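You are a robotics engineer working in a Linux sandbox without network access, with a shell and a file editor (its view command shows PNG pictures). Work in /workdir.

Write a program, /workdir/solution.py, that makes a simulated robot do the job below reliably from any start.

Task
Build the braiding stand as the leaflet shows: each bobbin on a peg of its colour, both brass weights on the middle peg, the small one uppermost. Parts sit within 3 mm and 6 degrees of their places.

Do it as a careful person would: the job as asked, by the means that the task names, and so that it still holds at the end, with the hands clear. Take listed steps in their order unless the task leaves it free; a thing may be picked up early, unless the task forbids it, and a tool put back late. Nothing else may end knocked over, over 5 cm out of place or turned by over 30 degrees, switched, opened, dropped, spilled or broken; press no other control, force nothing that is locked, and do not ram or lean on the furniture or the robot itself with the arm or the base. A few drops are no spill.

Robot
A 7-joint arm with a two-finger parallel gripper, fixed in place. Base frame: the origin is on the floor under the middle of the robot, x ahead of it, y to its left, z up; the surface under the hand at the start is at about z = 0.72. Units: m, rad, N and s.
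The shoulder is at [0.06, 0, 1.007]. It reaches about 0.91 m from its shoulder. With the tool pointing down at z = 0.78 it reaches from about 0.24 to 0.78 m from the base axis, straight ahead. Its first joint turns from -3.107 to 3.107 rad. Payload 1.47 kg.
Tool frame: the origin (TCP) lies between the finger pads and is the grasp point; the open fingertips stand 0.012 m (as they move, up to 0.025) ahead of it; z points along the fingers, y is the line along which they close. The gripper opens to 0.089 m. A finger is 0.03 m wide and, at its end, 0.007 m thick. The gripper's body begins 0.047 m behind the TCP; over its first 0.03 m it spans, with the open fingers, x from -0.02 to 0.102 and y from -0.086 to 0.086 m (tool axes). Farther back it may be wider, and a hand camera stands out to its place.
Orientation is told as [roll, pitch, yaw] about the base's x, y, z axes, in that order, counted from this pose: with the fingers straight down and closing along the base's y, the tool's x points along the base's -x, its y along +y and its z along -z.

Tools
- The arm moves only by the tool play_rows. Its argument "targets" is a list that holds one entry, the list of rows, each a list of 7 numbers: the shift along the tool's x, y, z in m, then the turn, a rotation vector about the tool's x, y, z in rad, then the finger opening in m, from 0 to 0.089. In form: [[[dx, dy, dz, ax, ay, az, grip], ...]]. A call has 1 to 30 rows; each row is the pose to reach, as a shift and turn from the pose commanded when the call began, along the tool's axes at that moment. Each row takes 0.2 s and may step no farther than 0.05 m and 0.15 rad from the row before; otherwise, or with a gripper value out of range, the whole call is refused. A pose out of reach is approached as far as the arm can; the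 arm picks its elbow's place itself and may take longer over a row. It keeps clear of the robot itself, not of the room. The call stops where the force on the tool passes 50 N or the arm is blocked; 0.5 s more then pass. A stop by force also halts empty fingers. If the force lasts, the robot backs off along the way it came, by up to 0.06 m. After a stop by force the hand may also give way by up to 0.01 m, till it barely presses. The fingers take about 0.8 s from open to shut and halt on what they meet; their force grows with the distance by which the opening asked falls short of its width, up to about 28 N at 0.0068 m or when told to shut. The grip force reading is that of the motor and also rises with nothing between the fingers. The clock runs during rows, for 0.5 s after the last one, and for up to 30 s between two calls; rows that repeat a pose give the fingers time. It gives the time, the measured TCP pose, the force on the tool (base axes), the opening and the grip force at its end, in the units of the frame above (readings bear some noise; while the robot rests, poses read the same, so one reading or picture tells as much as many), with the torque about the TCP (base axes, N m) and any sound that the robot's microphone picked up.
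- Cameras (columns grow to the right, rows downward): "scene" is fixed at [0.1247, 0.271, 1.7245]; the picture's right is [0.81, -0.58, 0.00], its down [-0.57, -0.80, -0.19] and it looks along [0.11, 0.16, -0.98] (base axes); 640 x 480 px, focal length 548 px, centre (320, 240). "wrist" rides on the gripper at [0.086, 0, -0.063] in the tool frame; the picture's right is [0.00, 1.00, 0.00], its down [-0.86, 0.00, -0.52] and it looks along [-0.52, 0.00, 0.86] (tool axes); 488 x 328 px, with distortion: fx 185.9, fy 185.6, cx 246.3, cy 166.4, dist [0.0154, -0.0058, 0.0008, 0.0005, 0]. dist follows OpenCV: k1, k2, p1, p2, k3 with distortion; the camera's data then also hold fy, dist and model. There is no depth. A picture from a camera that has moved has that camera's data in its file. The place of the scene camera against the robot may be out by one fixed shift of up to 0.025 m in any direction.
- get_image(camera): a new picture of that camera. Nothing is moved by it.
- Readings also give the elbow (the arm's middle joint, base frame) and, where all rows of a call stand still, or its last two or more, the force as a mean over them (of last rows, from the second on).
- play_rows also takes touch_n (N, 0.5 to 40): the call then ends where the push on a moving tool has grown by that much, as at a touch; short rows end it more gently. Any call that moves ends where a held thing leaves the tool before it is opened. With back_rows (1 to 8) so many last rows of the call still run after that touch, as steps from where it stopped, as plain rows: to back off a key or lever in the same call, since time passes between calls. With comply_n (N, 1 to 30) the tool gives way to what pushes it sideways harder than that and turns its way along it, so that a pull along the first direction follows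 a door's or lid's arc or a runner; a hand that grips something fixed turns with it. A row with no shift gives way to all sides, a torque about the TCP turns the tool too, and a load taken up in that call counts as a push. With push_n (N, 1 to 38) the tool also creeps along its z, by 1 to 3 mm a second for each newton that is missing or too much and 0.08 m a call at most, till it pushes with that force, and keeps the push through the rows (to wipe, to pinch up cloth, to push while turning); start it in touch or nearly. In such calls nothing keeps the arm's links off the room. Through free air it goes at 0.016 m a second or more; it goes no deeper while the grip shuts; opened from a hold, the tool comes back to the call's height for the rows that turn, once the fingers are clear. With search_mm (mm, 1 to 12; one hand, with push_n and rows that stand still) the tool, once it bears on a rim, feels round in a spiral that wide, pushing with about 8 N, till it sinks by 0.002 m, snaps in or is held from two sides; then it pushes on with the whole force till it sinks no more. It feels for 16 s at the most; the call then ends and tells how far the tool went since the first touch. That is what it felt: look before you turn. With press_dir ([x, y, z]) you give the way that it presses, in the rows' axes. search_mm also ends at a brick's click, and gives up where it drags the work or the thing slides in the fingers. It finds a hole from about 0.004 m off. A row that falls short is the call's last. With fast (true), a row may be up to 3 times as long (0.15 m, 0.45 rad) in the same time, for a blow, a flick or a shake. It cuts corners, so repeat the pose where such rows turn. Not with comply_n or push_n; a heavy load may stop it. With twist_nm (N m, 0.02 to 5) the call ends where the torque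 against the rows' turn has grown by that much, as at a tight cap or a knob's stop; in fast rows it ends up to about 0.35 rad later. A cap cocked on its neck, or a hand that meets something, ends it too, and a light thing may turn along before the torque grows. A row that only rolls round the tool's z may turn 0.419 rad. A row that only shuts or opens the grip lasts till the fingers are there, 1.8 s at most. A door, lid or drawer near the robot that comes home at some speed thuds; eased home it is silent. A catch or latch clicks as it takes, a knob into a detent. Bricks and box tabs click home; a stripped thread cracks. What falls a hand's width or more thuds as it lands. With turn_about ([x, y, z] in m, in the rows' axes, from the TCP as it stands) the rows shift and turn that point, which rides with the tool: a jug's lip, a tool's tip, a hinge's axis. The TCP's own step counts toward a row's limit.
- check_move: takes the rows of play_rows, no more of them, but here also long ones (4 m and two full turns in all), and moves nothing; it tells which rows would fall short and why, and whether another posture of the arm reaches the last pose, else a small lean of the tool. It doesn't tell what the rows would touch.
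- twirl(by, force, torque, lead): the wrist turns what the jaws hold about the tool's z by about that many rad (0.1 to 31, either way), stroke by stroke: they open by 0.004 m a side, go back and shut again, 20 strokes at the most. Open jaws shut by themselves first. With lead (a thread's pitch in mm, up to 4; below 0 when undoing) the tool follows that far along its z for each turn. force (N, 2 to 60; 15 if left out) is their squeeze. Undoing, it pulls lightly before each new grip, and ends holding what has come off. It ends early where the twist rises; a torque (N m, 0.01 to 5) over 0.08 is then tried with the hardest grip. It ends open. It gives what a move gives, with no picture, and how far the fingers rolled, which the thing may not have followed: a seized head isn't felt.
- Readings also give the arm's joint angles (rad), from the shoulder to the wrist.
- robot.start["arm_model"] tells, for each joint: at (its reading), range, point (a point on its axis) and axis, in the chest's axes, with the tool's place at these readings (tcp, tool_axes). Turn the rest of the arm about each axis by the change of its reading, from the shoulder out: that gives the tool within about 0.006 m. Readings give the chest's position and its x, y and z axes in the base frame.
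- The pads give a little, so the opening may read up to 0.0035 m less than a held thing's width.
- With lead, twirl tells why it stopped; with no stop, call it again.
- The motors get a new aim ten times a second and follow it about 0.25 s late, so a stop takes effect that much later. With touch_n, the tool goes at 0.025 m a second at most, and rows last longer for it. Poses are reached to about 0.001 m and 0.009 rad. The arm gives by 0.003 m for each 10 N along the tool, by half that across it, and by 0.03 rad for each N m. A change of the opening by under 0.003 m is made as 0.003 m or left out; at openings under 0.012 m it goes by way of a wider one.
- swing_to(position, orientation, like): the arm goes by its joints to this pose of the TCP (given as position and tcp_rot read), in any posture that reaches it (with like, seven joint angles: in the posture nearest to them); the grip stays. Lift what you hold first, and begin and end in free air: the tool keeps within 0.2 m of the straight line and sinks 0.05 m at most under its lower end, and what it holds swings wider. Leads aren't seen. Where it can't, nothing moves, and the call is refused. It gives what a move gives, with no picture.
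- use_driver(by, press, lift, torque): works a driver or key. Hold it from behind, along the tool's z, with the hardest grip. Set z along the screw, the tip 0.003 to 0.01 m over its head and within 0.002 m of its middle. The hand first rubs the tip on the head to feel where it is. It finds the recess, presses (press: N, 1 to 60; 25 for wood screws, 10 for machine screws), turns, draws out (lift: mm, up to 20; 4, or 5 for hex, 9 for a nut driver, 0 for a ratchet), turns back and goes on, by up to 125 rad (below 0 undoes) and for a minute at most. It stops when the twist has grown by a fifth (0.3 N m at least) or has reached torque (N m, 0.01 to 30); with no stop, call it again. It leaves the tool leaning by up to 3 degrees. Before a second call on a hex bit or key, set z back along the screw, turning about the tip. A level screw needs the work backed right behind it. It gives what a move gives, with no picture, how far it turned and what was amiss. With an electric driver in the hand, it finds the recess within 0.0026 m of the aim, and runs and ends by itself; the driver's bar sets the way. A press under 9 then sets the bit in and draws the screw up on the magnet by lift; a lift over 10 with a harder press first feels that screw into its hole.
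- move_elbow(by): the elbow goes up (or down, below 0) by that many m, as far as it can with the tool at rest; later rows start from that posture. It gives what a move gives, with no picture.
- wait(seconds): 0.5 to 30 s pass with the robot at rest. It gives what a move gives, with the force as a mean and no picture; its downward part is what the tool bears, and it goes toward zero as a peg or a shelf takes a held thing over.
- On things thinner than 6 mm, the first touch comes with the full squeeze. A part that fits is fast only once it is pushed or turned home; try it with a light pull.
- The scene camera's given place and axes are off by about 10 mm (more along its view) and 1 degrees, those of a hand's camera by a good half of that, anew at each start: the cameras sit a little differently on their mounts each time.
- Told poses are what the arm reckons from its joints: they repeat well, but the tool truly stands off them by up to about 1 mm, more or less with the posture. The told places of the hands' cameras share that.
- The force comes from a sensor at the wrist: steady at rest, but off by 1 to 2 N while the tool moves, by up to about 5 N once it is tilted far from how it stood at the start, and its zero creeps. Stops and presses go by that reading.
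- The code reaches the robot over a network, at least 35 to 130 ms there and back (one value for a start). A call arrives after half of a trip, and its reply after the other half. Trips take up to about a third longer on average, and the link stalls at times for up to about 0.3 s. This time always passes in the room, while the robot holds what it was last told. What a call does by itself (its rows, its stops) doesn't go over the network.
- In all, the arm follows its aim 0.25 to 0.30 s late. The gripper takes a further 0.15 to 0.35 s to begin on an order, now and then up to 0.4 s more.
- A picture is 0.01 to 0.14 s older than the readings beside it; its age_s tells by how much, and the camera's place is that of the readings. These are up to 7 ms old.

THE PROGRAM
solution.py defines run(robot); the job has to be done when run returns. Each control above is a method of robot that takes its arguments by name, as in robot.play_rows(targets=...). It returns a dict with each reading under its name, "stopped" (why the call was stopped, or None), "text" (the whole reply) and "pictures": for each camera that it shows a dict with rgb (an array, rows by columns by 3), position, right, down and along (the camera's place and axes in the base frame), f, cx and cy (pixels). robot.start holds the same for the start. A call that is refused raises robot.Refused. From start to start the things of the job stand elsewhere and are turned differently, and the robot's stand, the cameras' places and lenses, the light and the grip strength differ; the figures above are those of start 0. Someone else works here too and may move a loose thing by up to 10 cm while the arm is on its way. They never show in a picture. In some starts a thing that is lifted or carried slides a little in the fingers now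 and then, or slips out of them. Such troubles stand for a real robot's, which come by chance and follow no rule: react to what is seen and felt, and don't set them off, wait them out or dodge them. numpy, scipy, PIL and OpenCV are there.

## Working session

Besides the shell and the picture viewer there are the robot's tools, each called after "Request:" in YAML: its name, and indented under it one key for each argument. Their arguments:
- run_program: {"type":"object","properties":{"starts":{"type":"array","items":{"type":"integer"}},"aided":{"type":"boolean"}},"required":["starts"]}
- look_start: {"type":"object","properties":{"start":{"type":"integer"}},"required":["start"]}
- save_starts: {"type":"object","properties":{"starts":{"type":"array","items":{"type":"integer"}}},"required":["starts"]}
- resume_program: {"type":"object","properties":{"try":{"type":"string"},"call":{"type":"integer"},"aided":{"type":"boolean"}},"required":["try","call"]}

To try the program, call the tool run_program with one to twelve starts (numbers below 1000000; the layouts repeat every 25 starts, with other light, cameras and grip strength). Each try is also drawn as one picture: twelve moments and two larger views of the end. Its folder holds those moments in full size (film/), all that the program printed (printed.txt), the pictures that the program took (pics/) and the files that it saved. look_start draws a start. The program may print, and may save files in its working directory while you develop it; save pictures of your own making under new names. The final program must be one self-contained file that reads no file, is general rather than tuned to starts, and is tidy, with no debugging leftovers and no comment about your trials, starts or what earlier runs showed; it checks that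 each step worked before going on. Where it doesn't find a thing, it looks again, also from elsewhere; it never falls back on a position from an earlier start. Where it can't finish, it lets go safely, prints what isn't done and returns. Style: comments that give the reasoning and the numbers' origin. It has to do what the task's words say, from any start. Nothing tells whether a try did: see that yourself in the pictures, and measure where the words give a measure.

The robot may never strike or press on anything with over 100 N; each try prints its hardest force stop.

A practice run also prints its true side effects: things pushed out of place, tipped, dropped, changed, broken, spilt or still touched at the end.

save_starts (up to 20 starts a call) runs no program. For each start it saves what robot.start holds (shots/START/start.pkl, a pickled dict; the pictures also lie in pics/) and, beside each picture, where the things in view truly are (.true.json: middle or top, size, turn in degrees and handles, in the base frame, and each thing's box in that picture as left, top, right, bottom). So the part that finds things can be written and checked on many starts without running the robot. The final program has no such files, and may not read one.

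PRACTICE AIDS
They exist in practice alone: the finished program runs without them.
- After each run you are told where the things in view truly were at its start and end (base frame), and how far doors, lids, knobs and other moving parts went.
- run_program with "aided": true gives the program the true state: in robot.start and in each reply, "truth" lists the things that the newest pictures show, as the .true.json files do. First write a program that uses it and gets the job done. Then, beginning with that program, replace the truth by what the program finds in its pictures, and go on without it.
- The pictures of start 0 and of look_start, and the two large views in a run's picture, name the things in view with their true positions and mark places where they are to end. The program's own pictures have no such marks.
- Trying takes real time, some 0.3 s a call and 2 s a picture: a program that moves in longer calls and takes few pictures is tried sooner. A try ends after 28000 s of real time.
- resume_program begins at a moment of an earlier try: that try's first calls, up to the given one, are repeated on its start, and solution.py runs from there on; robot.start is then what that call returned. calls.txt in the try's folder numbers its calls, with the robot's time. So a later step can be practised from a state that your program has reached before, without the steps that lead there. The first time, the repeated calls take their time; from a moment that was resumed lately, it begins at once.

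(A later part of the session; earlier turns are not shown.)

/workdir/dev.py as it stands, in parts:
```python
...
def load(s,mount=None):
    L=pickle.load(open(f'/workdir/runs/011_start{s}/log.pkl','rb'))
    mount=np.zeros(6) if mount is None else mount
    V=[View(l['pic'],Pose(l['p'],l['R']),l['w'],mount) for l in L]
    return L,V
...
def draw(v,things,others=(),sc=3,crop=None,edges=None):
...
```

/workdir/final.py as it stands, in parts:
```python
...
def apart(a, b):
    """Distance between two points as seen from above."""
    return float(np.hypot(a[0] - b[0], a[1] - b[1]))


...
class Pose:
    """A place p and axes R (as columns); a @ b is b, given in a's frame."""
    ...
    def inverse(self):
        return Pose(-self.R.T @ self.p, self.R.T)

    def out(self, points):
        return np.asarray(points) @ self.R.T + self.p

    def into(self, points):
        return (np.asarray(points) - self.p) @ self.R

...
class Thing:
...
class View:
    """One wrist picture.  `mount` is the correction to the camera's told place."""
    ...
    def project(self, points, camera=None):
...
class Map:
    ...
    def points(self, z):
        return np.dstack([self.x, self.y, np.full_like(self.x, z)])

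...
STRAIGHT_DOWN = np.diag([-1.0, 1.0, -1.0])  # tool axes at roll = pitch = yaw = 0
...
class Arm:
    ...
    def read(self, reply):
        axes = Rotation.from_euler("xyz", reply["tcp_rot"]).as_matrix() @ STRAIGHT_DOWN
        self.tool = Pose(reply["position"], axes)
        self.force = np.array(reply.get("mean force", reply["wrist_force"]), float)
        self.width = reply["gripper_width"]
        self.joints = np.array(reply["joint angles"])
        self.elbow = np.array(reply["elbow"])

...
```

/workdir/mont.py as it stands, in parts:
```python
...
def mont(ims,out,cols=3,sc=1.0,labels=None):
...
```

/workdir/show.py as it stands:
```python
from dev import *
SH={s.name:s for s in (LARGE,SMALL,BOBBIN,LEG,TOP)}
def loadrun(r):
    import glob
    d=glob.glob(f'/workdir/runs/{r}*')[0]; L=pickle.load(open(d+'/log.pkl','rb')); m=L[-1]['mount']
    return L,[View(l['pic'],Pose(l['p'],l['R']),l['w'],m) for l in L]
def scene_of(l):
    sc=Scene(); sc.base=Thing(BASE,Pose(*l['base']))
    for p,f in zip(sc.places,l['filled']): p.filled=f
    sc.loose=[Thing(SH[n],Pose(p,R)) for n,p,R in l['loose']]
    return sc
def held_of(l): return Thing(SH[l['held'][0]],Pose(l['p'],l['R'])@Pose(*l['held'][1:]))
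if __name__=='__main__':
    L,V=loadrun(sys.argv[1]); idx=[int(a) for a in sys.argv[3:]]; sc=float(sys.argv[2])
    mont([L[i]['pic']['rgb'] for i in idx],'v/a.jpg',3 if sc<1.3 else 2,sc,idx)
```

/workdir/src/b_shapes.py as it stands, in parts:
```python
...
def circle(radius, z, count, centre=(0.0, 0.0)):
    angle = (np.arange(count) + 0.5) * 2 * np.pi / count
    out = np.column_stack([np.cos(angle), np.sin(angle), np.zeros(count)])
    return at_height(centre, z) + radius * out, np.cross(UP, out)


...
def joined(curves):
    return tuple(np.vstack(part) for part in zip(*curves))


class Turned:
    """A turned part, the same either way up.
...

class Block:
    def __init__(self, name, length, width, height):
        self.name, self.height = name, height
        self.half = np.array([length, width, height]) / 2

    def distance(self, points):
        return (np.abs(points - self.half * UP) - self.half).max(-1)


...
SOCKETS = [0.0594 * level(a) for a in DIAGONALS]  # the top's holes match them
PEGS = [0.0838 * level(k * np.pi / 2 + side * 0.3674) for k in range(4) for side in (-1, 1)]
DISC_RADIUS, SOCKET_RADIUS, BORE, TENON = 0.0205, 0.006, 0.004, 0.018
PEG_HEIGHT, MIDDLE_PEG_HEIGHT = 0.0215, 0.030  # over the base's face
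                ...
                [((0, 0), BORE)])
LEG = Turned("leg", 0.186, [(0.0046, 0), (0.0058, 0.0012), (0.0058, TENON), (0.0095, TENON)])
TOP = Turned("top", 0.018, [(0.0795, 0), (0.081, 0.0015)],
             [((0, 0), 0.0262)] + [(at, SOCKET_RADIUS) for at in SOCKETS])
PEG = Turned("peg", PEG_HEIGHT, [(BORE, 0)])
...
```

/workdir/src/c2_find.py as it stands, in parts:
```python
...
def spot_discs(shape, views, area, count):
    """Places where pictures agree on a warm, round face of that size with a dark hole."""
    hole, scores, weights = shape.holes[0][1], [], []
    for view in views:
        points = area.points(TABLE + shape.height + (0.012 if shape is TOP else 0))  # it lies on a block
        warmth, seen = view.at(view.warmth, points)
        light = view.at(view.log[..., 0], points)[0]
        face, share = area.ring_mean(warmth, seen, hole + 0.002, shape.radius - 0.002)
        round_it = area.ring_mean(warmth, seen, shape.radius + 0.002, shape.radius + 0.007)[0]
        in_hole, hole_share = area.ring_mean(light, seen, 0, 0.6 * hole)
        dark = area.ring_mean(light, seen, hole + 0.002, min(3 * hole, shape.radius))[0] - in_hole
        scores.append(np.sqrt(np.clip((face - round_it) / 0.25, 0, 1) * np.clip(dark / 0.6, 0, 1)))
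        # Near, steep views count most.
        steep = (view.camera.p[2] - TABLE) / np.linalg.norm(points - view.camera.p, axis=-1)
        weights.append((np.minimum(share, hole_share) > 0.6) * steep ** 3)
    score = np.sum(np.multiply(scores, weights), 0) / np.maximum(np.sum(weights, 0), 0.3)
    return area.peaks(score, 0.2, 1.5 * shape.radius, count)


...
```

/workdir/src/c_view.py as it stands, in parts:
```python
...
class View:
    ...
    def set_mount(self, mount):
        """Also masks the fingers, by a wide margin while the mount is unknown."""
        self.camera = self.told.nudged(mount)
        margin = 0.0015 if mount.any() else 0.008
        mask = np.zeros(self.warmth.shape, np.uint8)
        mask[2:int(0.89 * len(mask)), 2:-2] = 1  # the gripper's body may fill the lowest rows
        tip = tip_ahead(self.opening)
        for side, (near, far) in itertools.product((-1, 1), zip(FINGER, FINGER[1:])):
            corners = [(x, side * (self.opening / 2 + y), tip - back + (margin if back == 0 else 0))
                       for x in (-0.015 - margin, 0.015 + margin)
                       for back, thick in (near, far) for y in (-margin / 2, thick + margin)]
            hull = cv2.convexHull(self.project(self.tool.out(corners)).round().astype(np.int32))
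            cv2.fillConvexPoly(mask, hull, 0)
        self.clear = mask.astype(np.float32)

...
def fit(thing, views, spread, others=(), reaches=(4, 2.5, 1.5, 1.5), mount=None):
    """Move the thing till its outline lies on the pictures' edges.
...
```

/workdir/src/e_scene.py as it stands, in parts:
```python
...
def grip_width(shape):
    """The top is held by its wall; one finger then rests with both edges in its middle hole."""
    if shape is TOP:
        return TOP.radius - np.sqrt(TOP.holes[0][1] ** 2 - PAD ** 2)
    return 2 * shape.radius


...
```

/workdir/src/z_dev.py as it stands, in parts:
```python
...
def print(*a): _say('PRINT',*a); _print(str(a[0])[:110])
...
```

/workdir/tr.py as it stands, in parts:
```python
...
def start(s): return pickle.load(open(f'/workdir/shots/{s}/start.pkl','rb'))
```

```bash
cd /workdir && grep -E " q \[" runs/014_start11/dev.txt | head -17 | cut -c1-150; python - <<'E'
import pickle
d=pickle.load(open('/workdir/shots/11/start.pkl','rb')) if __import__('os').path.exists('/workdir/shots/11/start.pkl') else None
import numpy as np
np.set_printoptions(precision=3,suppress=True)
for k,v in d['arm_model'].items(): print(k,np.array(v).round(3).tolist())
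print(d.keys())
E
ls runs/014_start11; sed -n 50p runs/014_start11/calls.txt | cut -c1-600; cat arm1.py | head -60
```

```text
   6.7 #1 30 go<view_from<find_base [461.5, 203.1, 1030.1] F [-0.2, -0.1, 0.2] w 88.7 q [0.6, -0.5, -0.1, 2.5, -0.1, 0.6, 0.1]  
   7.5 #2 1 go<view_from<find_base [461.6, 203.1, 1030.3] F [-0.2, -0.2, 0.2] w 88.7 q [0.6, -0.5, -0.1, 2.5, -0.1, 0.6, 0.1]  
  12.0 #4 17 go<view_from<survey [170.5, 437.9, 1030.8] F [0.3, -0.1, 0.2] w 88.7 q [1.2, -0.5, 0.1, 2.5, 0.1, 0.6, -0.1]  
  15.4 #6 13 go<view_from<survey [396.0, 298.7, 1029.7] F [-0.2, -0.3, 0.4] w 88.7 q [0.8, -0.5, -0.1, 2.5, -0.1, 0.5, 0.0]  
  19.0 #8 14 go<view_from<survey [506.3, 56.9, 1030.0] F [-0.1, -0.2, 0.2] w 88.7 q [0.4, -0.5, -0.3, 2.5, -0.2, 0.6, 0.2]  
  23.3 #10 18 go<survey<build [443.6, 380.3, 979.2] F [-0.2, 0.1, 0.4] w 88.7 q [0.6, 0.3, 0.5, 1.6, -0.6, 1.4, 2.1]  
  28.5 #12 22 go<survey<build [439.4, 337.8, 979.2] F [-0.1, -0.1, 0.2] w 88.7 q [0.2, 0.1, 0.5, 1.9, -0.1, 1.2, 0.1]  
  33.7 #14 22 go<survey<build [483.5, 336.0, 980.2] F [0.0, -0.0, 0.4] w 88.7 q [0.0, 0.4, 0.6, 1.7, 0.3, 1.3, -1.8]  
  52.2 #16 26 go<pick [667.2, 248.4, 804.0] F [-0.3, 0.0, 0.0] w 58.0 q [0.3, 0.6, 0.1, 1.8, -0.2, 0.3, 0.2]  
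  63.9 #24 14 go<put<build [457.7, 357.0, 828.9] F [-0.4, -0.0, -1.0] w 39.6 q [0.5, 0.3, 0.2, 2.3, -0.2, 0.2, 0.2]  
  78.7 #34 10 go<pick [342.8, 229.6, 805.7] F [0.3, 0.3, 0.2] w 47.2 q [0.7, -0.1, 0.1, 2.9, 0.4, -0.1, -0.3]  
  89.0 #41 11 go<put<build [459.3, 357.4, 829.0] F [0.1, 0.4, -0.3] w 28.4 q [1.5, 0.9, -1.2, 1.9, -1.8, -0.9, 2.2]  
 102.5 #50 19 go<pick [677.2, 261.5, 837.2] F [-0.2, 0.1, 0.3] w 51.7 q [0.6, 1.4, -1.3, 0.5, -1.8, -1.2, 2.9]  
 115.6 #59 30 go<view_from<survey [687.5, 249.3, 799.4] F [0.0, -0.3, 0.0] w 88.7 q [0.6, 1.5, -1.5, 0.5, -1.6, -1.2, 2.9]  
 117.1 #60 4 go<view_from<survey [656.3, 278.2, 801.9] F [-0.3, -0.2, 0.1] w 88.7 q [0.9, 1.4, -1.5, 1.0, -1.5, -1.2, 2.6]  
 119.0 #62 21 go<view_from<survey [654.8, 277.9, 926.1] F [0.0, -0.2, 0.0] w 88.7 q [0.6, 1.3, -1.5, 0.5, -1.6, -1.4, 2.9]  
 119.9 #64 17 go<view_from<survey [652.5, 277.4, 933.9] F [0.0, 0.0, 0.2] w 88.7 q [0.7, 1.3, -1.6, 0.6, -1.6, -1.4, 2.8]  
at [1.278, -0.37, -0.712, 2.209, -0.253, 1.228, -2.456]
range [[-3.054, 3.054], [-2.025, 2.059], [-3.054, 3.054], [-0.052, 3.159], [-3.054, 3.054], [-1.658, 3.107], [-3.054, 3.054]]
point [[0.06, 0.0, 0.0], [0.06, 0.0, 0.0], [0.029, -0.101, 0.273], [0.073, -0.076, 0.288], [0.354, 0.13, 0.243], [0.354, 0.13, 0.243], [0.413, 0.178, 0.146]]
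axis [[0.0, 0.0, 1.0], [-0.957, 0.289, 0.0], [-0.104, -0.346, 0.932], [-0.549, 0.802, 0.236], [0.728, 0.598, -0.336], [-0.634, 0.773, 0.0], [0.0, 0.001, -1.0]]
calls.txt
dev.txt
film
film.png
log.pkl
pics
printed.txt
solution.py
50 102.5 s play_rows
import numpy as np, cv2, pickle, json
from scipy.spatial.transform import Rotation as Rot
R0=np.diag([-1.,1.,-1.])
def tool_axes(h,t=0.):
    x=np.array([np.cos(t)*np.cos(h),np.cos(t)*np.sin(h),np.sin(t)])
    z=np.array([np.sin(t)*np.cos(h),np.sin(t)*np.sin(h),-np.cos(t)])
    return np.column_stack([x,np.cross(z,x),z])
class Arm:
    def __init__(s,robot):
        s.r=robot; s.take(robot.start); s.grip=0.089; s.log=[]; s.P,s.Q=s.p,s.R
    def take(s,d):
        s.d=d; s.p=np.array(d['position']); s.R=Rot.from_euler('xyz',d['tcp_rot']).as_matrix()@R0
        s.q=np.array(d['joint angles']); s.f=np.array(d['wrist_force'])
        return d
    def go(s,p,R=None,g=None,step=0.04,say='',**k):
        p=np.array(p,float); R=s.Q if R is None else R
        if g is not None: s.grip=g
        for _ in range(5):
            w=Rot.from_matrix(s.Q.T@R).as_rotvec()
            n=int(max(1,np.ceil(np.linalg.norm(p-s.P)/step-1e-6),np.ceil(np.linalg.norm(w)/0.14))); m=min(n,30)
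            rows=[[*map(float,s.Q.T@(p-s.P)*i/n),*map(float,w*i/n),s.grip] for i in range(1,m+1)]
            d=s.take(s.r.play_rows(targets=[rows],**k))
            s.P=s.P+(p-s.P)*m/n; s.Q=s.Q@Rot.from_rotvec(w*m/n).as_matrix()
            if d['stopped']: s.P,s.Q=s.p,s.R; break
            if n<=30: break
        if say or d['stopped']: print(say,'err',((s.p-p)*1e3).round(1),(Rot.from_matrix(s.R@R.T).as_rotvec()*1e3).round(0),'F',s.f,d['wrist_torque'],'w',d['gripper_width'],d['stopped'],'t',d['time'])
        return d
    def fix(s,p,say=''):
        s.go(s.P+p-s.p,say=say)
    def look(s,cam='wrist',tag=''):
        d=s.r.get_image(camera=cam); P=d['pictures'][cam]
        s.log.append(dict(tag=tag,cam=cam,pic=P,p=s.p,R=s.R,truth=d.get('truth'),w=s.d['gripper_width']))
        return P
    def save(s): pickle.dump(s.log,open('log.pkl','wb'))Traceback (most recent call last):
  File "<stdin>", line 5, in <module>
numpy._core._exceptions._UFuncOutputCastingError: Cannot cast ufunc 'multiply' output from dtype('float64') to dtype('bool') with casting rule 'same_kind'
```

```bash
cd /workdir && cat > t12.py <<'E'
from show import *
L,V=loadrun(sys.argv[1]); ims=[]
for i in map(int,sys.argv[2:]):
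    l=L[i+1] if L[i+1]['held'] and L[i]['held'] else L[i]
    if L[i]['held']:
        h=Thing(SH[l['held'][0]],Pose(L[i]['p'],L[i]['R'])@Pose(*l['held'][1:])); ths=[h]
    else: ths=[t for t in scene_of(L[i+1]).loose]
    ims.append(draw(V[i],ths,sc=2,edges=2.5))
mont(ims,'v/a.jpg',2,0.85,sys.argv[2:])
E
python t12.py 014_start10 79 81 91 92
```

```text
(no output)
```

View /workdir/v/a.jpg

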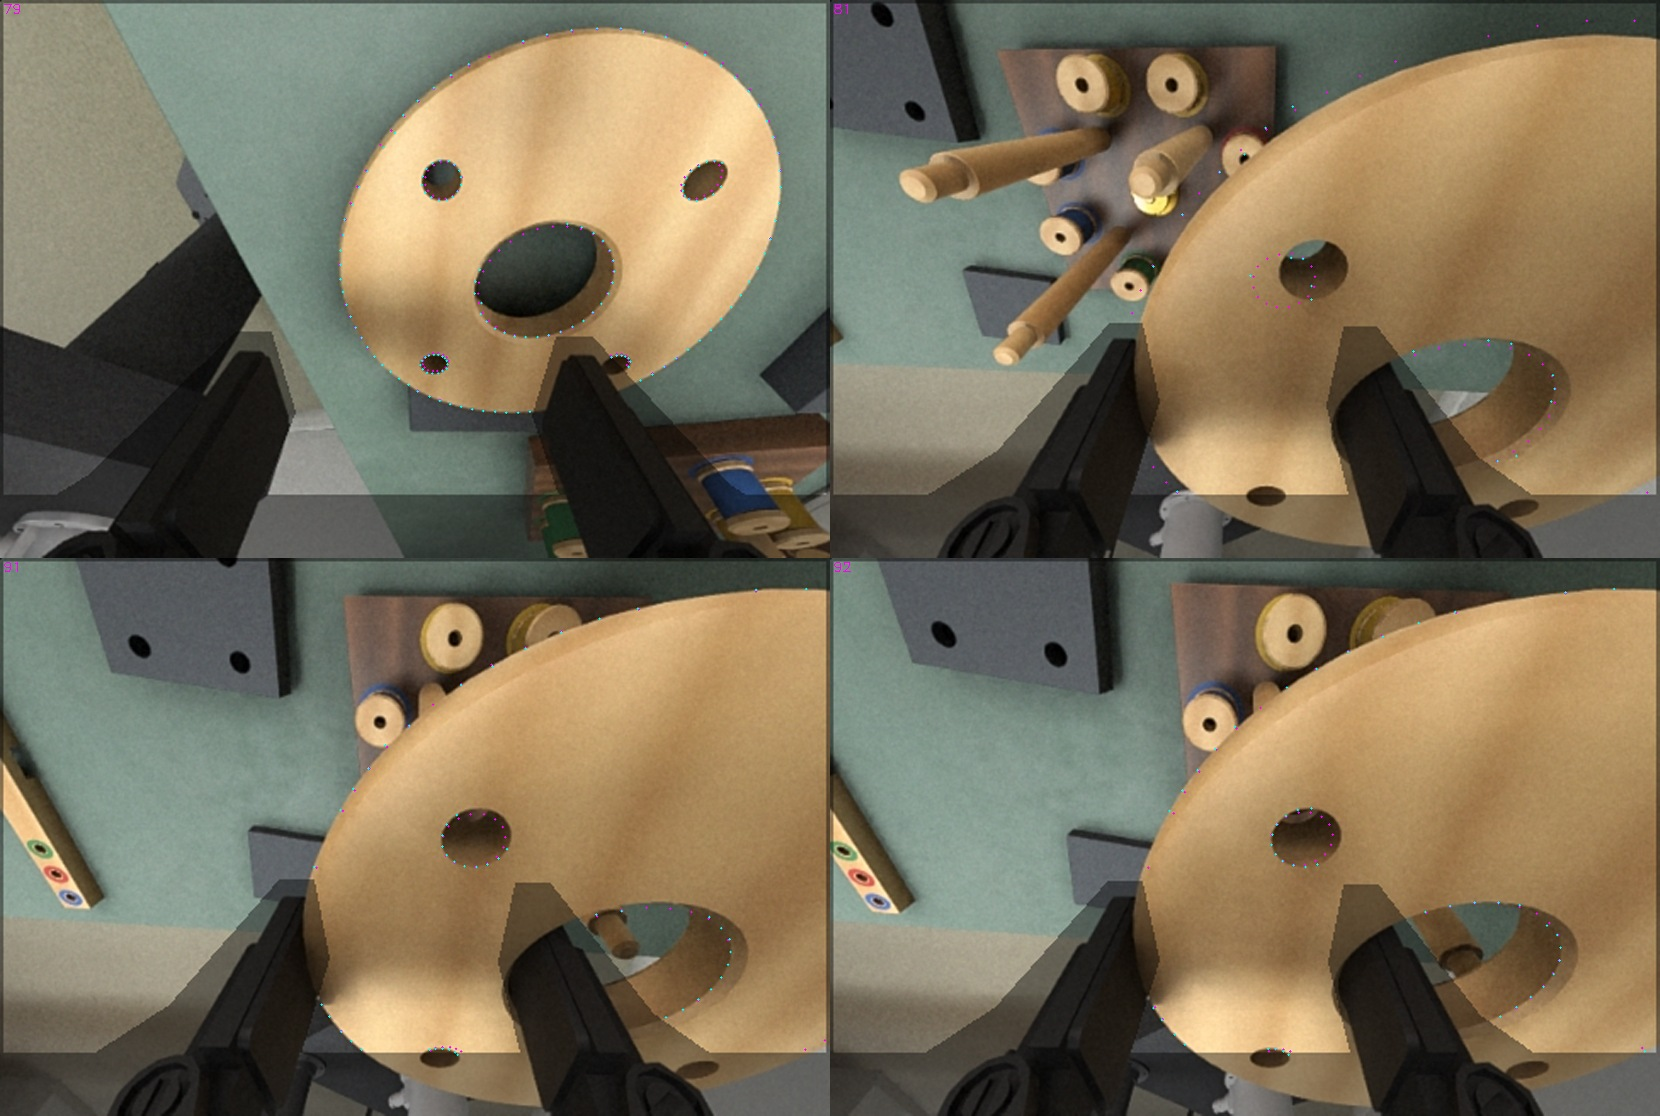

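```bash
cd /workdir && cat > t13.py <<'E'
from show import *
ims=[]
for r in ('014_start10','014_start5','014_start7','014_start16'):
    L,V=loadrun(r)
    i=[k for k,l in enumerate(L) if l['held'] and l['held'][0]=='top'][0]
    p=L[i]['pic']; print(r,p['rgb'].shape,p['f'],p['cy'])
    ims.append(cv2.resize(p['rgb'][110:,150:],None,fx=2.4,fy=2.4,interpolation=cv2.INTER_CUBIC))
mont(ims,'v/a.jpg',2,1,list('abcd'))
E
python t13.py
```

```text
014_start10 (328, 488, 3) 185.9 166.4
014_start5 (328, 488, 3) 185.9 166.4
014_start7 (328, 488, 3) 185.9 166.4
014_start16 (328, 488, 3) 185.9 166.4
```

View /workdir/v/a.jpg

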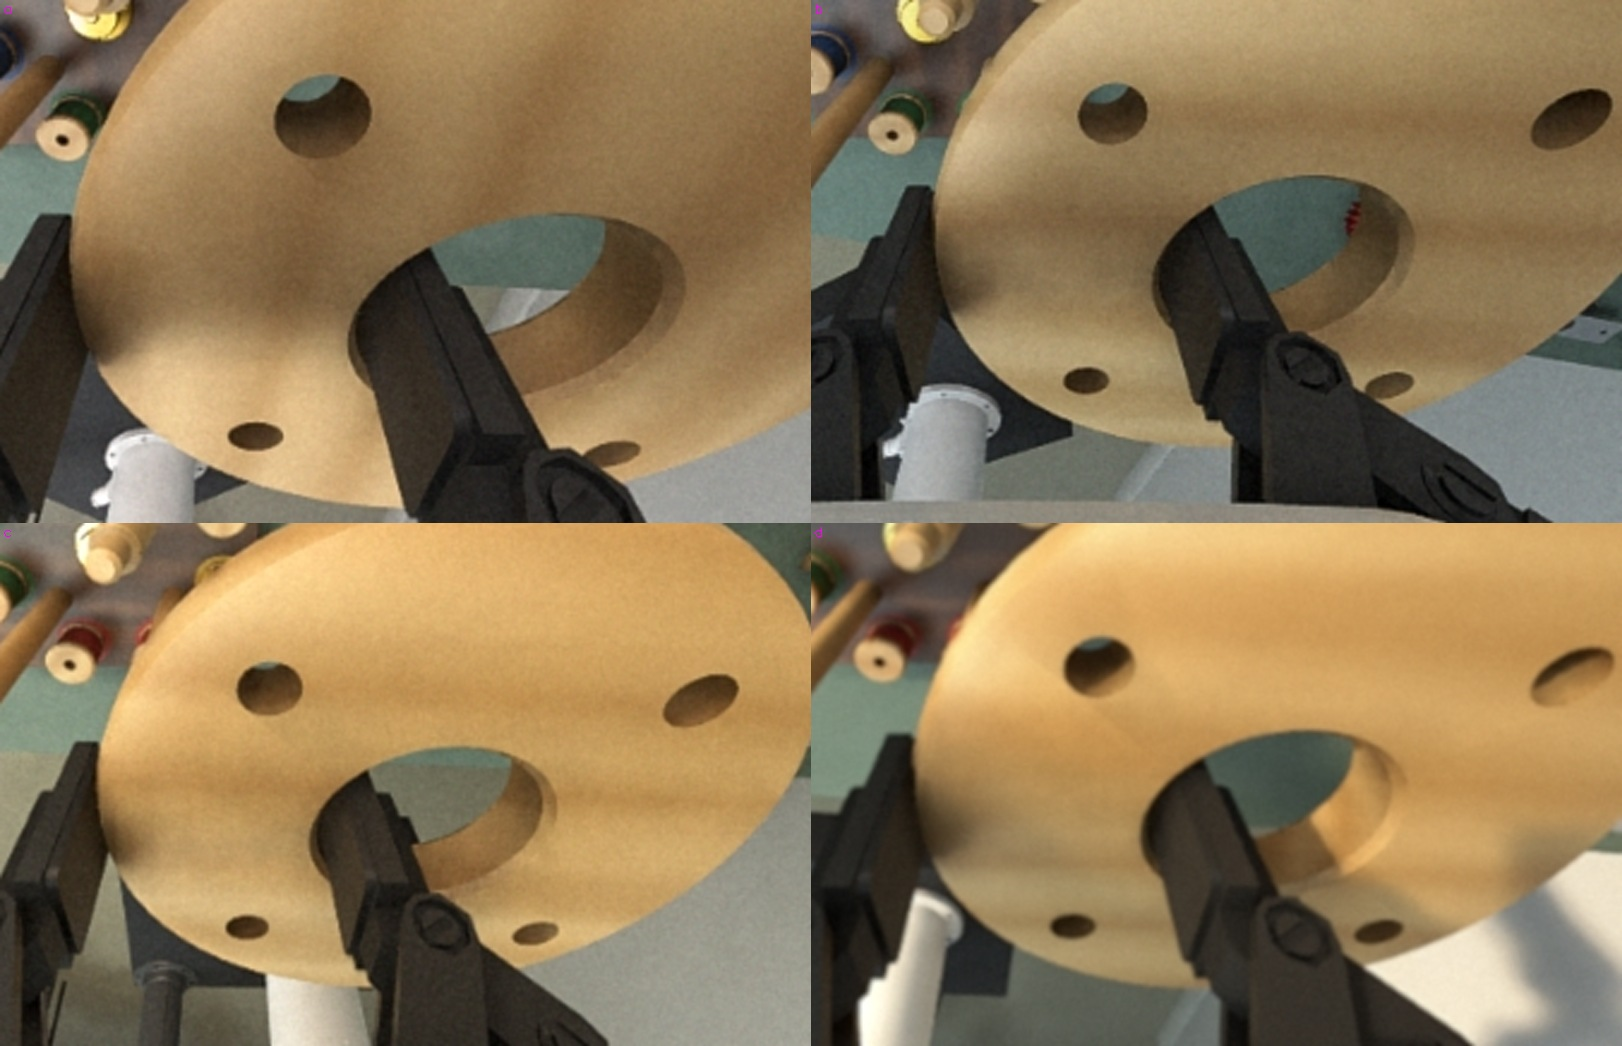

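```bash
cd /workdir && cat > t14.py <<'E'
from show import *
import glob
np.set_printoptions(precision=3,suppress=True,linewidth=200)
P=[];F=[]
for s in range(65):
    try: d=pickle.load(open(f'shots/{s}/start.pkl','rb'))
    except Exception as e: continue
    axes = Rotation.from_euler("xyz", d["tcp_rot"]).as_matrix() @ STRAIGHT_DOWN
    tool=Pose(d['position'],axes); p=d['pictures']['wrist']
    c=tool.into(p['position']); a=axes.T@p['along']; P.append([*c,np.arctan2(-a[0],a[2]),a[1]]); F.append([p['f'],p['cx'],p['cy'],*p['rgb'].shape[:2]])
P=np.array(P);F=np.array(F); print(len(P)); print(P.min(0),P.max(0)); print(F.min(0),F.max(0)); print(P[[0,5,7,10,16,11]]); print(np.sort(P[:,0])[::4]); print(np.sort(P[:,2])[::4]); print(np.sort(P[:,3])[::4])
for r in sorted(glob.glob('runs/014*')):
    L=pickle.load(open(r+'/log.pkl','rb')); l=L[-1]; v=View(l['pic'],Pose(l['p'],l['R']),l['w'],l['mount']); c=v.tool.inverse()@v.camera
    print(r[5:],l['mount'],c.p,np.arctan2(-c.R[0,2],c.R[2,2]).round(2))
L,V=loadrun('014_start5'); v=V[60]
for x,z in ((.02,-.047),(.0375,-.06),(.03,-.07),(.0375,-.07),(.0375,-.075)): print(x,z,v.project(v.tool.out([[x,0,z]])))
print(v.rgb[310:328,246,0])
E
python t14.py
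```

```text
65
[ 0.086 -0.001 -0.065  0.541 -0.002] [ 0.087  0.001 -0.064  0.545  0.002]
[185.9 246.3 166.4 328.  488. ] [185.9 246.3 166.4 328.  488. ]
[[ 0.086 -0.    -0.064  0.543 -0.002]
 [ 0.086 -0.    -0.064  0.544  0.001]
 [ 0.087 -0.    -0.065  0.543  0.   ]
 [ 0.086 -0.    -0.065  0.544  0.001]
 [ 0.086  0.    -0.065  0.544 -0.001]
 [ 0.086 -0.001 -0.065  0.544  0.001]]
[0.086 0.086 0.086 0.086 0.086 0.086 0.086 0.086 0.086 0.086 0.086 0.086 0.086 0.086 0.086 0.087 0.087]
[-0.065 -0.065 -0.065 -0.065 -0.065 -0.065 -0.065 -0.065 -0.064 -0.064 -0.064 -0.064 -0.064 -0.064 -0.064 -0.064 -0.064]
[0.541 0.542 0.542 0.543 0.543 0.543 0.543 0.543 0.544 0.544 0.544 0.544 0.544 0.544 0.544 0.545 0.545]
014_start10 [ 0.002  0.003  0.022 -0.003 -0.003 -0.012] [ 0.073  0.002 -0.047] 0.55
014_start11 [-0.002 -0.     0.004  0.002  0.     0.001] [ 0.085 -0.002 -0.061] 0.54
014_start12 [-0.002  0.003  0.004 -0.008 -0.004 -0.007] [ 0.081 -0.002 -0.062] 0.55
014_start14 [-0.002 -0.003 -0.012  0.001 -0.009 -0.003] [ 0.096 -0.003 -0.074] 0.54
014_start15 [ 0.003 -0.     0.016 -0.004 -0.     0.002] [ 0.079  0.004 -0.051] 0.55
014_start16 [ 0.001 -0.001  0.003 -0.014  0.004  0.002] [ 0.086  0.001 -0.061] 0.56
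014_start17 [-0.004 -0.    -0.001 -0.007  0.002  0.005] [ 0.087 -0.003 -0.065] 0.55
014_start5 [-0.002  0.006 -0.001  0.001 -0.006  0.001] [ 0.081 -0.002 -0.069] 0.54
014_start6 [ 0.004 -0.002 -0.005 -0.004 -0.003  0.001] [ 0.091  0.005 -0.068] 0.55
014_start7 [ 0.004 -0.003 -0.006 -0.001  0.004 -0.006] [ 0.091  0.004 -0.068] 0.54
014_start8 [-0.     0.    -0.002  0.009 -0.007  0.001] [ 0.087  0.    -0.066] 0.54
014_start9 [ 0.003  0.007  0.01   0.006 -0.003 -0.011] [ 0.075  0.003 -0.059] 0.54
0.02 -0.047 [[253.427 323.338]]
0.0375 -0.06 [[257.326 377.315]]
0.03 -0.07 [[258.927 495.831]]
0.0375 -0.07 [[260.926 499.289]]
0.0375 -0.075 [[263.838 600.979]]
[  7.  10.  13.  15.  12.  11.   7.  16.  70. 146. 145. 143. 143. 144. 146. 144. 146. 150.]
```

```bash
cd /workdir && python - <<'E'
import re
p='src/b_shapes.py'; s=open(p).read()
s=s.replace('''class Block:
''','''class Ring(Turned):
    """The stand's top: a disc with a wide middle hole, its edges chamfered, and four small holes."""

    def __init__(self, name, height, radius, bore, chamfer):
        super().__init__(name, height, [(radius - chamfer, 0), (radius, chamfer)],
                         [(at, SOCKET_RADIUS) for at in SOCKETS])
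        self.bore, self.chamfer = bore, chamfer

    def outline(self, eye):
        return joined([super().outline(eye)]
                      + [circle(self.bore, z, 32) for z in (self.chamfer, self.height - self.chamfer)])

    def distance(self, points):
        return np.maximum(super().distance(points), self.bore - np.hypot(points[..., 0], points[..., 1]))


class Block:
''')
open(p,'w').write(s)
p='src/c_view.py'; s=open(p).read()
s=s.replace('''        mask[2:int(0.89 * len(mask)), 2:-2] = 1  # the gripper's body may fill the lowest rows
''','''        body = self.project(self.tool.out([0.022 + margin, 0, -0.047 + margin]))[1]  # it may fill the lowest rows
        mask[2:min(int(body), len(mask) - 2), 2:-2] = 1
''')
open(p,'w').write(s)
E
cat > t15.py <<'E'
from show import *
import glob
from scipy.optimize import least_squares
np.set_printoptions(precision=5,suppress=True,linewidth=200)
data=[]
for r in sorted(glob.glob('runs/01[34]_*')):
    L=pickle.load(open(r+'/log.pkl','rb')); m=L[-1]['mount']
    n=0
    for i,l in enumerate(L[:-1]):
        v=None
        if l['held'] and l['held'][0]=='top' and L[i+1]['held'] and n<1:
            n+=1; pose=Pose(l['p'],l['R'])@Pose(*L[i+1]['held'][1:]); v=1
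        elif 'follow' in l['tag'] and 'follow' in L[i+1]['tag'] and any(t[0]=='top' and apart(t[1],l['p'])<.07 for t in l['loose']) and l['w']>.07:
            t=[t for t in L[i+1]['loose'] if t[0]=='top'][0]; pose=Pose(*t[1:]); v=2
        if v: data.append((r[5:],i,v,View(l['pic'],Pose(l['p'],l['R']),l['w'],m),pose))
pickle.dump(data,open('tops.pkl','wb'))
def mk(x):
    sh=Ring('top',x[0],x[1],x[2],x[3]); sh.holes=[(at*x[5]/.0594,x[4]) for at in SOCKETS]; return sh
def score(x,show=False):
    out=[]
    for r,i,k,v,pose in data:
        t=Thing(mk(x),pose); out.append(fit(t,[v],[.002,.002,.002,.02,.02,.03],reaches=(6,4,2.5,1.5)))
    if show: print(np.round(out,2))
    return np.mean(out)
x=np.array([.018,.081,.026,.0015,.006,.0594]); best=score(x,1); print(len(data),best)
for st in (.0004,.0002,.0002,.0001):
  for k in range(6):
    for sg in (1,-1):
        while True:
            y=x.copy(); y[k]+=sg*st; s=score(y)
            if s>best+.001: x,best=y,s
            else: break
  print(x,best,flush=True)
score(x,1)
E
time python t15.py
```

```text
[0.49 0.58 0.56 0.57 0.45 0.5  0.49 0.51 0.47 0.45 0.48 0.44 0.46 0.47 0.47 0.47 0.51 0.49 0.55 0.47 0.47 0.51 0.53 0.51 0.54 0.47 0.51 0.48]
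28 0.4966984510414195
[0.0164 0.0794 0.0264 0.0015 0.006  0.059 ] 0.7529091804344888
[0.0166 0.0792 0.0266 0.0017 0.0062 0.0588] 0.8035768573831769
[0.0176 0.0792 0.0268 0.0019 0.0062 0.0588] 0.8462059332393641
[0.0176 0.0793 0.0268 0.002  0.0062 0.0588] 0.8529024654647187
[0.89 0.84 0.92 0.86 0.85 0.88 0.84 0.92 0.9  0.86 0.86 0.73 0.83 0.84 0.86 0.81 0.87 0.82 0.81 0.79 0.88 0.85 0.84 0.86 0.9  0.85 0.91 0.81]
real	0m21.628s
user	0m21.050s
sys	0m0.715s
```

```bash
cd /workdir && python - <<'E'
p='src/b_shapes.py'; s=open(p).read()
s=s.replace('''TOP = Turned("top", 0.018, [(0.0795, 0), (0.081, 0.0015)],
             [((0, 0), 0.0262)] + [(at, SOCKET_RADIUS) for at in SOCKETS])''','''TOP = Ring("top", 0.018, 0.080, 0.027, 0.002)''')
s=s.replace("DISC_RADIUS, SOCKET_RADIUS, BORE, TENON = 0.0205, 0.006,","DISC_RADIUS, SOCKET_RADIUS, BORE, TENON = 0.0205, 0.0063,")
open(p,'w').write(s)
p='src/e_scene.py'; s=open(p).read()
s=s.replace("TOP.holes[0][1]","TOP.bore"); open(p,'w').write(s)
p='src/c2_find.py'; s=open(p).read()
s=s.replace("hole, scores, weights = shape.holes[0][1], [], []","hole, scores, weights = TOP.bore if shape is TOP else BORE, [], []"); open(p,'w').write(s)
E
cat > t16.py <<'E'
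from show import *
import glob
np.set_printoptions(precision=5,suppress=True,linewidth=200)
name=sys.argv[1]; data=[]
for r in sorted(glob.glob('runs/01[34]_*')):
    L=pickle.load(open(r+'/log.pkl','rb')); m=L[-1]['mount']; n=0
    for i,l in enumerate(L[:-1]):
        if l['held'] and l['held'][0]==name and L[i+1]['held'] and not L[i-1]['held'] and n<2:
            n+=1; data.append((View(l['pic'],Pose(l['p'],l['R']),l['w'],m),Pose(l['p'],l['R'])@Pose(*L[i+1]['held'][1:])))
            if 1:
                l=L[i-2]; t=min([t for t in L[i-1]['loose'] if t[0]==name],key=lambda t:apart(t[1],l['p']))
                data.append((View(l['pic'],Pose(l['p'],l['R']),l['w'],m),Pose(*t[1:])))
if name=='bobbin':
    x=np.array([.036,.0155,.0015,.005,.015,.004]); mk=lambda x:Turned(name,x[0],[(x[1],0),(.017,x[2]),(.017,x[3]),(x[4],x[3])],[((0,0),x[5])])
elif name=='leg':
    x=np.array([.0046,.0058,.0012,.018,.0095,.0095,.0001]); mk=lambda x:Turned(name,.186,[(x[0],0),(x[1],x[2]),(x[1],x[3]),(x[5]-1e-5,x[3]),(x[4],x[3]+x[6])])
else:
    R=.02 if 'large' in name else .0145
    x=np.array([.013,R-.0008,.0008,.004]); mk=lambda x:Turned(name,x[0],[(x[1],0),(R,x[2])],[((0,0),x[3])])
def score(x,show=False):
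    out=[];mv=[]
    for v,pose in data:
        t=Thing(mk(x),pose,pivot=pose.into(v.tool.p)); out.append(fit(t,[v],[.002,.002,.001,.01,.01,0],reaches=(4,2.5,1.5))); mv.append(pose.into(t.pose.p))
    if show: print(np.mean(out[::2]),np.mean(out[1::2]),np.min(out),np.mean(mv[::2],0),np.mean(mv[1::2],0))
    return np.mean(out)
best=score(x,1); print(name,len(data),x,best)
for st in (.0004,.0002,.0002):
  for k in range(len(x)):
    for sg in (1,-1):
        while True:
            y=x.copy(); y[k]+=sg*st; s=score(y)
            if s>best+.002: x,best=y,s
            else: break
  print(x,best,flush=True)
score(x,1)
E
for n in bobbin leg "large weight" "small weight"; do python t16.py "$n" > "v/m_$n.txt" 2>&1 & done; wait; cat v/m_*.txt; nproc
```

```text
0.7326485564287295 0.7275402732056871 0.5050505050505051 [ 0.00004 -0.00005  0.00009] [-0.00013  0.00027 -0.00041]
bobbin 60 [0.036  0.0155 0.0015 0.005  0.015  0.004 ] 0.7300944148172085
[0.0364 0.0155 0.0019 0.0046 0.015  0.004 ] 0.7513262058693517
[0.0364 0.0155 0.0019 0.0046 0.015  0.0042] 0.7619649476015486
[0.0364 0.0155 0.0019 0.0046 0.015  0.0042] 0.7619649476015486
0.7971622353161097 0.7267676598869877 0.51 [ 0.00004 -0.00001  0.00015] [-0.00003  0.00026 -0.00029]
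0.7764100726163712 0.8324908088235294 0.6111111111111112 [-0.00012  0.00003 -0.00023] [-0.00128 -0.00003 -0.00339]
large weight 32 [0.013  0.0192 0.0008 0.004 ] 0.8044504407199503
[0.013  0.0192 0.0008 0.0044] 0.8370844982258949
[0.0128 0.0192 0.0008 0.0042] 0.8493264750793278
[0.0128 0.0192 0.0008 0.0042] 0.8493264750793278
0.8439884280998322 0.8546645220588235 0.7352941176470589 [-0.00005  0.00003  0.00005] [-0.00137 -0.00001 -0.00347]
0.8280732476450332 0.862280539971494 0.6266666666666667 [-0.00001  0.      -0.00025] [-0.00013  0.00016 -0.00009]
leg 48 [0.0046 0.0058 0.0012 0.018  0.0095 0.0095 0.0001] 0.8451768938082637
[0.0046 0.0058 0.002  0.018  0.0095 0.0095 0.0001] 0.8527155052182264
[0.0046 0.0058 0.002  0.0178 0.0095 0.0095 0.0001] 0.8554995709203124
[0.0046 0.006  0.002  0.0178 0.0095 0.0095 0.0001] 0.8589585836186266
0.8515191968726787 0.8663979703645746 0.6197183098591549 [-0.       0.00002 -0.00011] [-0.00006  0.00016 -0.00016]
0.7741234756097561 0.7650462962962963 0.6481481481481481 [-0.00025  0.00001 -0.0005 ] [-0.00059  0.00003 -0.00197]
small weight 32 [0.013  0.0137 0.0008 0.004 ] 0.7695848859530262
[0.013  0.0137 0.0008 0.0044] 0.7873602642276423
[0.013  0.0137 0.0008 0.0042] 0.7942277834236676
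[0.013  0.0137 0.0012 0.0042] 0.8050721262420958
0.8439405487804879 0.7662037037037037 0.6851851851851852 [0.00002 0.00001 0.00027] [-0.00065  0.00002 -0.00202]
2
```

```bash
cd /workdir && sed -i 's/BORE, TENON = 0.0205, 0.0063, 0.004,/BORE, TENON = 0.0205, 0.0063, 0.0042,/; s/\[(0.0046, 0), (0.0058, 0.0012), (0.0058, TENON)/[(0.0046, 0), (0.006, 0.0018), (0.006, TENON)/' src/b_shapes.py && awk '/PICK large/{f=1} /PICK bobbin/{f=0} f' runs/014_start15/dev.txt | sed 's/STOP stopped in row/STOP/; s/the force on the tool.*//; s/<press_home//; s/<put.*run//' | cut -c1-110 | head -64
```

```text
  54.1 ==== PICK large weight [470.9, 343.2, 720.0] r 0.54
  76.3 #22 30 go<pick [464.8, 340.2, 859.1] F [0.1, -0.2, 0.1] w 58.1 q [0.2, 0.2, 0.5, 2.3, -0.3, 0.2, 0.2]  
  77.3 #23 2 go<pick [464.7, 339.9, 802.9] F [0.3, -0.2, 0.0] w 58.1 q [0.3, 0.3, 0.3, 2.3, -0.6, 0.1, 0.4]  
  77.3 #24 PIC 10 look<follow<pick
  77.3      fit large weight locate 0.69 moved [0.2, -0.3, -0.0] turn [0.0, -0.0, 0.0]
  78.3 #25 1 reach<pick [466.5, 340.3, 798.1] F [0.2, 0.0, -0.2] w 58.1   
  81.0 #26 5 shift<pick [466.3, 339.3, 749.3] F [0.1, 0.0, 0.0] w 58.1   
  81.0 #27 PIC 11 look<follow<pick
  81.0      fit large weight locate 0.69 moved [0.1, 0.2, -0.0] turn [0.0, -0.0, 0.0]
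  82.6 #28 1 set_grip<pick [466.1, 339.2, 749.2] F [0.2, 0.1, 0.0] w 39.6   
  84.0 #29 4 shift<pick [466.2, 339.5, 794.1] F [-0.1, -0.1, -1.4] w 39.6   
  87.5 #30 14 go<put<build [439.3, 115.2, 828.0] F [-0.2, -0.5, -1.5] w 39.6 q [-0.0, -0.1, 0.4, 2.8, 0.4, 0.0
  87.5 #31 PIC 12 look<measure<line_up<put
  87.5      true held - believed [1.1, 0.1, -0.2] tilt 0 large counterweight
  87.5      fit large weight measure_held 0.76 moved [0.0, -0.3, 0.0] turn [5.7, -19.7, -0.1]
  87.5      fit large weight measure_held 0.6 moved [-2.9, -1.1, -3.5] turn [1.6, -5.2, -0.0]
  87.5      held change [-0.5, -0.3, -0.0] [-0.3, -20.5, -0.0]
  87.5      fit base follow_base 0.98 moved [-0.1, 0.1, 0.0] turn [-0.0, -0.0, 0.9]
  88.9 #32 3 reach<line_up<put [438.6, 115.0, 808.6] F [0.2, 0.2, -1.6] w 39.6   
  88.9 #33 PIC 13 look<measure<line_up<put
  88.9      true held - believed [1.4, 0.9, 0.3] tilt 1 large counterweight
  88.9      fit large weight measure_held 0.78 moved [0.3, -0.1, -0.1] turn [-0.0, -0.7, 0.0]
  88.9      fit large weight measure_held 0.75 moved [-0.1, 0.0, 0.3] turn [3.2, -14.8, 0.0]
  88.9      held change [0.3, -0.2, -0.1] [-0.2, -0.6, -0.0]
  88.9      fit base follow_base 1.0 moved [0.3, -0.2, 0.0] turn [-0.0, 0.0, -0.3]
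  90.3 #34 3 reach<line_up<put [439.2, 115.7, 808.4] F [0.2, 0.0, -1.5] w 39.6   
  90.3   == PRESS seat [444.4, 116.7, 744.0] tilt 0.38 twist -0.01
  92.1 #35 18 shift [439.2, 116.2, 801.4] F [0.3, 0.0, -1.4] w 39.6  STOP 6: 
  93.5 #36 4 shift [439.0, 115.9, 800.2] F [0.0, 0.2, -1.5] w 39.6   
  95.3 #37 14 shift [438.8, 115.8, 793.0] F [-0.9, 0.4, -3.4] w 39.6  STOP 6: 
  96.7 #38 4 shift [438.9, 116.0, 792.7] F [-4.7, -2.4, 4.1] w 39.6   
  97.7 #39 2 shift [438.5, 115.8, 793.0] F [-1.5, -0.5, -3.1] w 39.6   
  98.9 #40 11 shift [438.3, 115.8, 792.3] F [0.6, 0.6, -6.9] w 39.6  STOP 3: 
 100.4 #41 4 shift [438.3, 115.9, 792.2] F [-5.8, -2.5, 4.8] w 39.6   
 101.4 #42 2 shift [438.3, 115.7, 792.4] F [-0.9, 0.1, -5.8] w 39.6   
 102.5 #43 10 shift [438.1, 115.7, 792.1] F [-1.3, 1.2, -5.5] w 39.6  STOP 2: 
 104.0 #44 4 shift [438.2, 115.7, 792.0] F [-4.5, -0.7, 2.9] w 39.6   
 105.0 #45 2 shift [438.2, 115.5, 792.2] F [-0.8, 0.2, -6.1] w 39.6   
 106.1 #46 10 shift [437.9, 115.4, 791.9] F [-0.8, 0.4, -6.7] w 39.6  STOP 2: 
 107.6 #47 4 shift [438.3, 115.3, 792.1] F [-2.8, -1.9, 0.8] w 39.6   
 108.6 #48 2 shift [438.2, 115.3, 792.1] F [1.0, -1.6, -4.5] w 39.6   
 109.8 #49 10 shift [437.5, 115.4, 791.4] F [-2.0, -1.0, -2.6] w 39.6  STOP 3: 
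 111.3 #50 4 shift [437.5, 115.4, 791.3] F [-3.1, -1.7, 2.4] w 39.6   
 112.3 #51 2 shift [437.5, 115.4, 791.3] F [-0.4, 0.1, -6.6] w 39.6   
 113.6 #52 10 shift [437.4, 115.3, 790.9] F [-0.6, 0.3, -3.6] w 39.6  STOP 3: 
 115.0 #53 4 shift [437.1, 115.2, 791.1] F [-2.7, -0.9, 2.2] w 39.6   
 116.0 #54 2 shift [436.9, 114.9, 791.1] F [0.9, 1.9, -3.7] w 39.6   
 116.0   == HOME True large weight calls 20 off [-2.0, -0.7, 17.6]
 117.3 #55 1 set_grip<release<put [436.4, 114.5, 791.4] F [0.3, 0.4, -1.0] w 51.1   
 119.6 #56 6 shift<release<put [436.8, 114.6, 841.5] F [0.2, 0.0, -0.2] w 51.1   
 119.6 #57 PIC 14 look
 119.6      fit large weight sits 0.5 moved [-1.5, 0.0, -0.8] turn [0.0, -0.0, -0.0]
 119.6 ==== PICK small weight [273.4, 155.8, 720.0] r 0.26
 125.6 #58 24 go<pick [278.0, 153.1, 805.0] F [0.0, 0.2, 0.1] w 47.4 q [1.1, -0.3, -0.8, 2.8, 0.2, 0.8, -2.2] 
 125.6 #59 PIC 15 look<follow<pick
 125.6      fit small weight locate 0.78 moved [0.2, -0.2, -0.0] turn [0.0, 0.0, 0.0]
 126.5 #60 1 reach<pick [278.0, 151.5, 800.5] F [0.1, 0.0, 0.2] w 47.4   
 129.2 #61 6 shift<pick [278.6, 151.3, 749.7] F [0.0, 0.0, -0.1] w 47.4   
 129.2 #62 PIC 16 look<follow<pick
 129.2      fit small weight locate 0.83 moved [0.2, 0.0, -0.0] turn [-0.0, -0.0, -0.0]
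 130.7 #63 1 set_grip<pick [278.6, 151.2, 749.8] F [0.1, 0.1, 0.2] w 28.9   
 132.2 #64 4 shift<pick [277.6, 152.1, 794.6] F [0.1, -0.1, -1.0] w 28.9   
 137.5 #65 23 go<put<build [438.2, 114.4, 829.0] F [-0.2, 0.1, -1.0] w 28.9 q [0.2, -0.1, 0.1, 2.8, 0.1, 0.0, 
 137.5 #66 PIC 17 look<measure<line_up<put
```

```bash
cd /workdir && f() { sed 's/STOP stopped in row/STOP/; s/the force on the tool.*//; s/<press_home//; s/<put.*run//' | cut -c1-130; }; grep -B22 "doesn't sit" runs/014_start9/dev.txt | f; echo; grep -B8 "has shifted" runs/014_start8/dev.txt | f; echo;  grep -B7 -A6 "has shifted" runs/014_start15/dev.txt | f
```

```text
 359.8 #176 11 go<put<build [413.2, -107.0, 821.7] F [-0.6, -0.7, -1.1] w 33.2 q [-0.4, -0.2, 0.1, 2.9, -0.2, 0.0, 0.2]  
 359.8 #177 PIC 61 look<measure<line_up<put
 359.8      true held - believed [2.3, -0.5, 0.5] tilt 0 yellow braiding bobbin
 359.8      fit bobbin measure_held 0.68 moved [1.0, -0.3, -0.2] turn [-10.1, -32.5, 0.0]
 359.8      fit bobbin measure_held 0.7 moved [-0.0, 0.1, -0.4] turn [-3.7, -18.8, 0.1]
 359.8      held change [0.4, 0.0, -0.1] [2.5, -34.0, 0.0]
 359.8      fit base follow_base 0.93 moved [-0.2, 0.6, 0.0] turn [0.0, -0.0, 1.1]
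 361.1 #178 3 reach<line_up<put [412.8, -105.2, 800.5] F [0.0, -0.7, -1.5] w 33.2   
 361.1 #179 PIC 62 look<measure<line_up<put
 361.1      true held - believed [1.5, -0.3, 0.9] tilt 2 yellow braiding bobbin
 361.1      fit bobbin measure_held 0.62 moved [-0.2, -0.4, -0.2] turn [-0.6, -1.2, -0.0]
 361.1      fit bobbin measure_held 0.64 moved [-0.3, -0.3, 0.6] turn [1.1, 1.7, 0.0]
 361.1      held change [-0.1, -0.5, -0.2] [-0.1, -1.3, 0.0]
 361.1      fit base follow_base 0.95 moved [-0.1, -0.3, 0.0] turn [0.0, -0.0, -0.5]
 362.4 #180 3 reach<line_up<put [412.5, -105.0, 801.4] F [-0.1, -0.7, -1.1] w 33.2   
 362.4   == PRESS seat [414.1, -106.5, 744.0] tilt 0.37 twist -0.08
 366.1 #181 14 shift [412.5, -105.6, 773.8] F [-0.2, -0.6, -0.4] w 33.2  STOP 14: 
 366.1   == HOME True bobbin calls 1 off [-0.3, -0.1, -0.8]
 367.4 #182 1 set_grip<release<put [412.6, -105.6, 773.8] F [-0.1, -0.6, -0.5] w 45.6   
 370.0 #183 6 shift<release<put [413.0, -105.7, 823.9] F [-0.3, -0.7, -0.2] w 45.6   
 370.0 #184 PIC 63 look
 370.0      fit bobbin sits 0.34 moved [1.7, 1.6, 0.2] turn [-0.0, 0.0, 0.0]
 370.0 PRINT Looking again: the bobbin doesn't sit in its place.

 240.7      fit bobbin measure_held 0.76 moved [0.7, 0.3, 0.5] turn [-0.1, -2.2, 0.0]
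 240.7      held change [0.5, -0.4, 0.9] [-3.6, -4.8, 0.0]
 240.7      fit base follow_base 0.98 moved [0.5, 0.5, 0.0] turn [-0.0, -0.0, 1.3]
 242.1 #148 3 reach<line_up<put [298.8, 324.6, 800.3] F [0.5, 0.3, -0.7] w 33.3   
 242.1 #149 PIC 45 look<measure<line_up<put
 242.1      true held - believed [2.1, -4.3, -3.0] tilt 0 red braiding bobbin
 242.1      fit bobbin measure_held 0.24 moved [-0.3, -0.7, -0.3] turn [-13.9, 10.4, -0.1]
 242.1      fit bobbin measure_held 0.23 moved [1.0, -1.8, 0.9] turn [0.4, 0.3, 0.0]
 242.1 PRINT Looking again: the bobbin has shifted in the fingers.

 373.2      held change [-0.4, -1.0, 0.1] [2.0, -1.5, 0.0]
 373.2      fit base follow_base 0.96 moved [0.2, -0.2, 0.0] turn [-0.0, -0.0, -0.5]
 375.2 #200 3 reach<line_up<put [420.9, 188.8, 807.7] F [0.4, -0.1, -0.2] w 33.7   
 375.2 #201 PIC 49 look<measure<line_up<put
 375.2      true held - believed [-10.1, 13.0, -12.1] tilt 2 green braiding bobbin
 375.2      fit bobbin measure_held 0.17 moved [0.9, 0.6, -0.2] turn [2.5, -6.6, -0.0]
 375.2      fit bobbin measure_held 0.21 moved [-0.9, -0.5, -1.0] turn [2.1, 4.0, -0.6]
 375.2 PRINT Looking again: the bobbin has shifted in the fingers.
 376.8 #202 3 shift<put_back<build [410.4, 198.6, 828.0] F [-5.3, 5.2, -1.9] w 33.3   
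 380.5 #203 14 go<put_back<build [442.2, -61.4, 789.0] F [0.1, -0.1, -1.1] w 33.3 q [-0.0, 0.0, -0.3, 2.8, -0.5, -0.1, 0.4]  
 384.4 #204 17 shift<put_back<build [442.0, -59.8, 748.8] F [0.1, -0.1, -0.2] w 33.3  STOP 16: 
 385.6 #205 1 set_grip<release<put_back [442.0, -59.9, 748.8] F [0.1, -0.2, 0.0] w 45.1   
 387.6 #206 6 shift<release<put_back [441.8, -60.3, 799.6] F [0.7, -0.2, 0.2] w 45.1   
 393.6 #207 27 go<view_from<survey [343.2, 348.7, 1030.9] F [0.2, 0.2, -0.1] w 88.8 q [0.5, -0.5, 0.4, 2.5, 0.3, 0.6, -0.2]  
```

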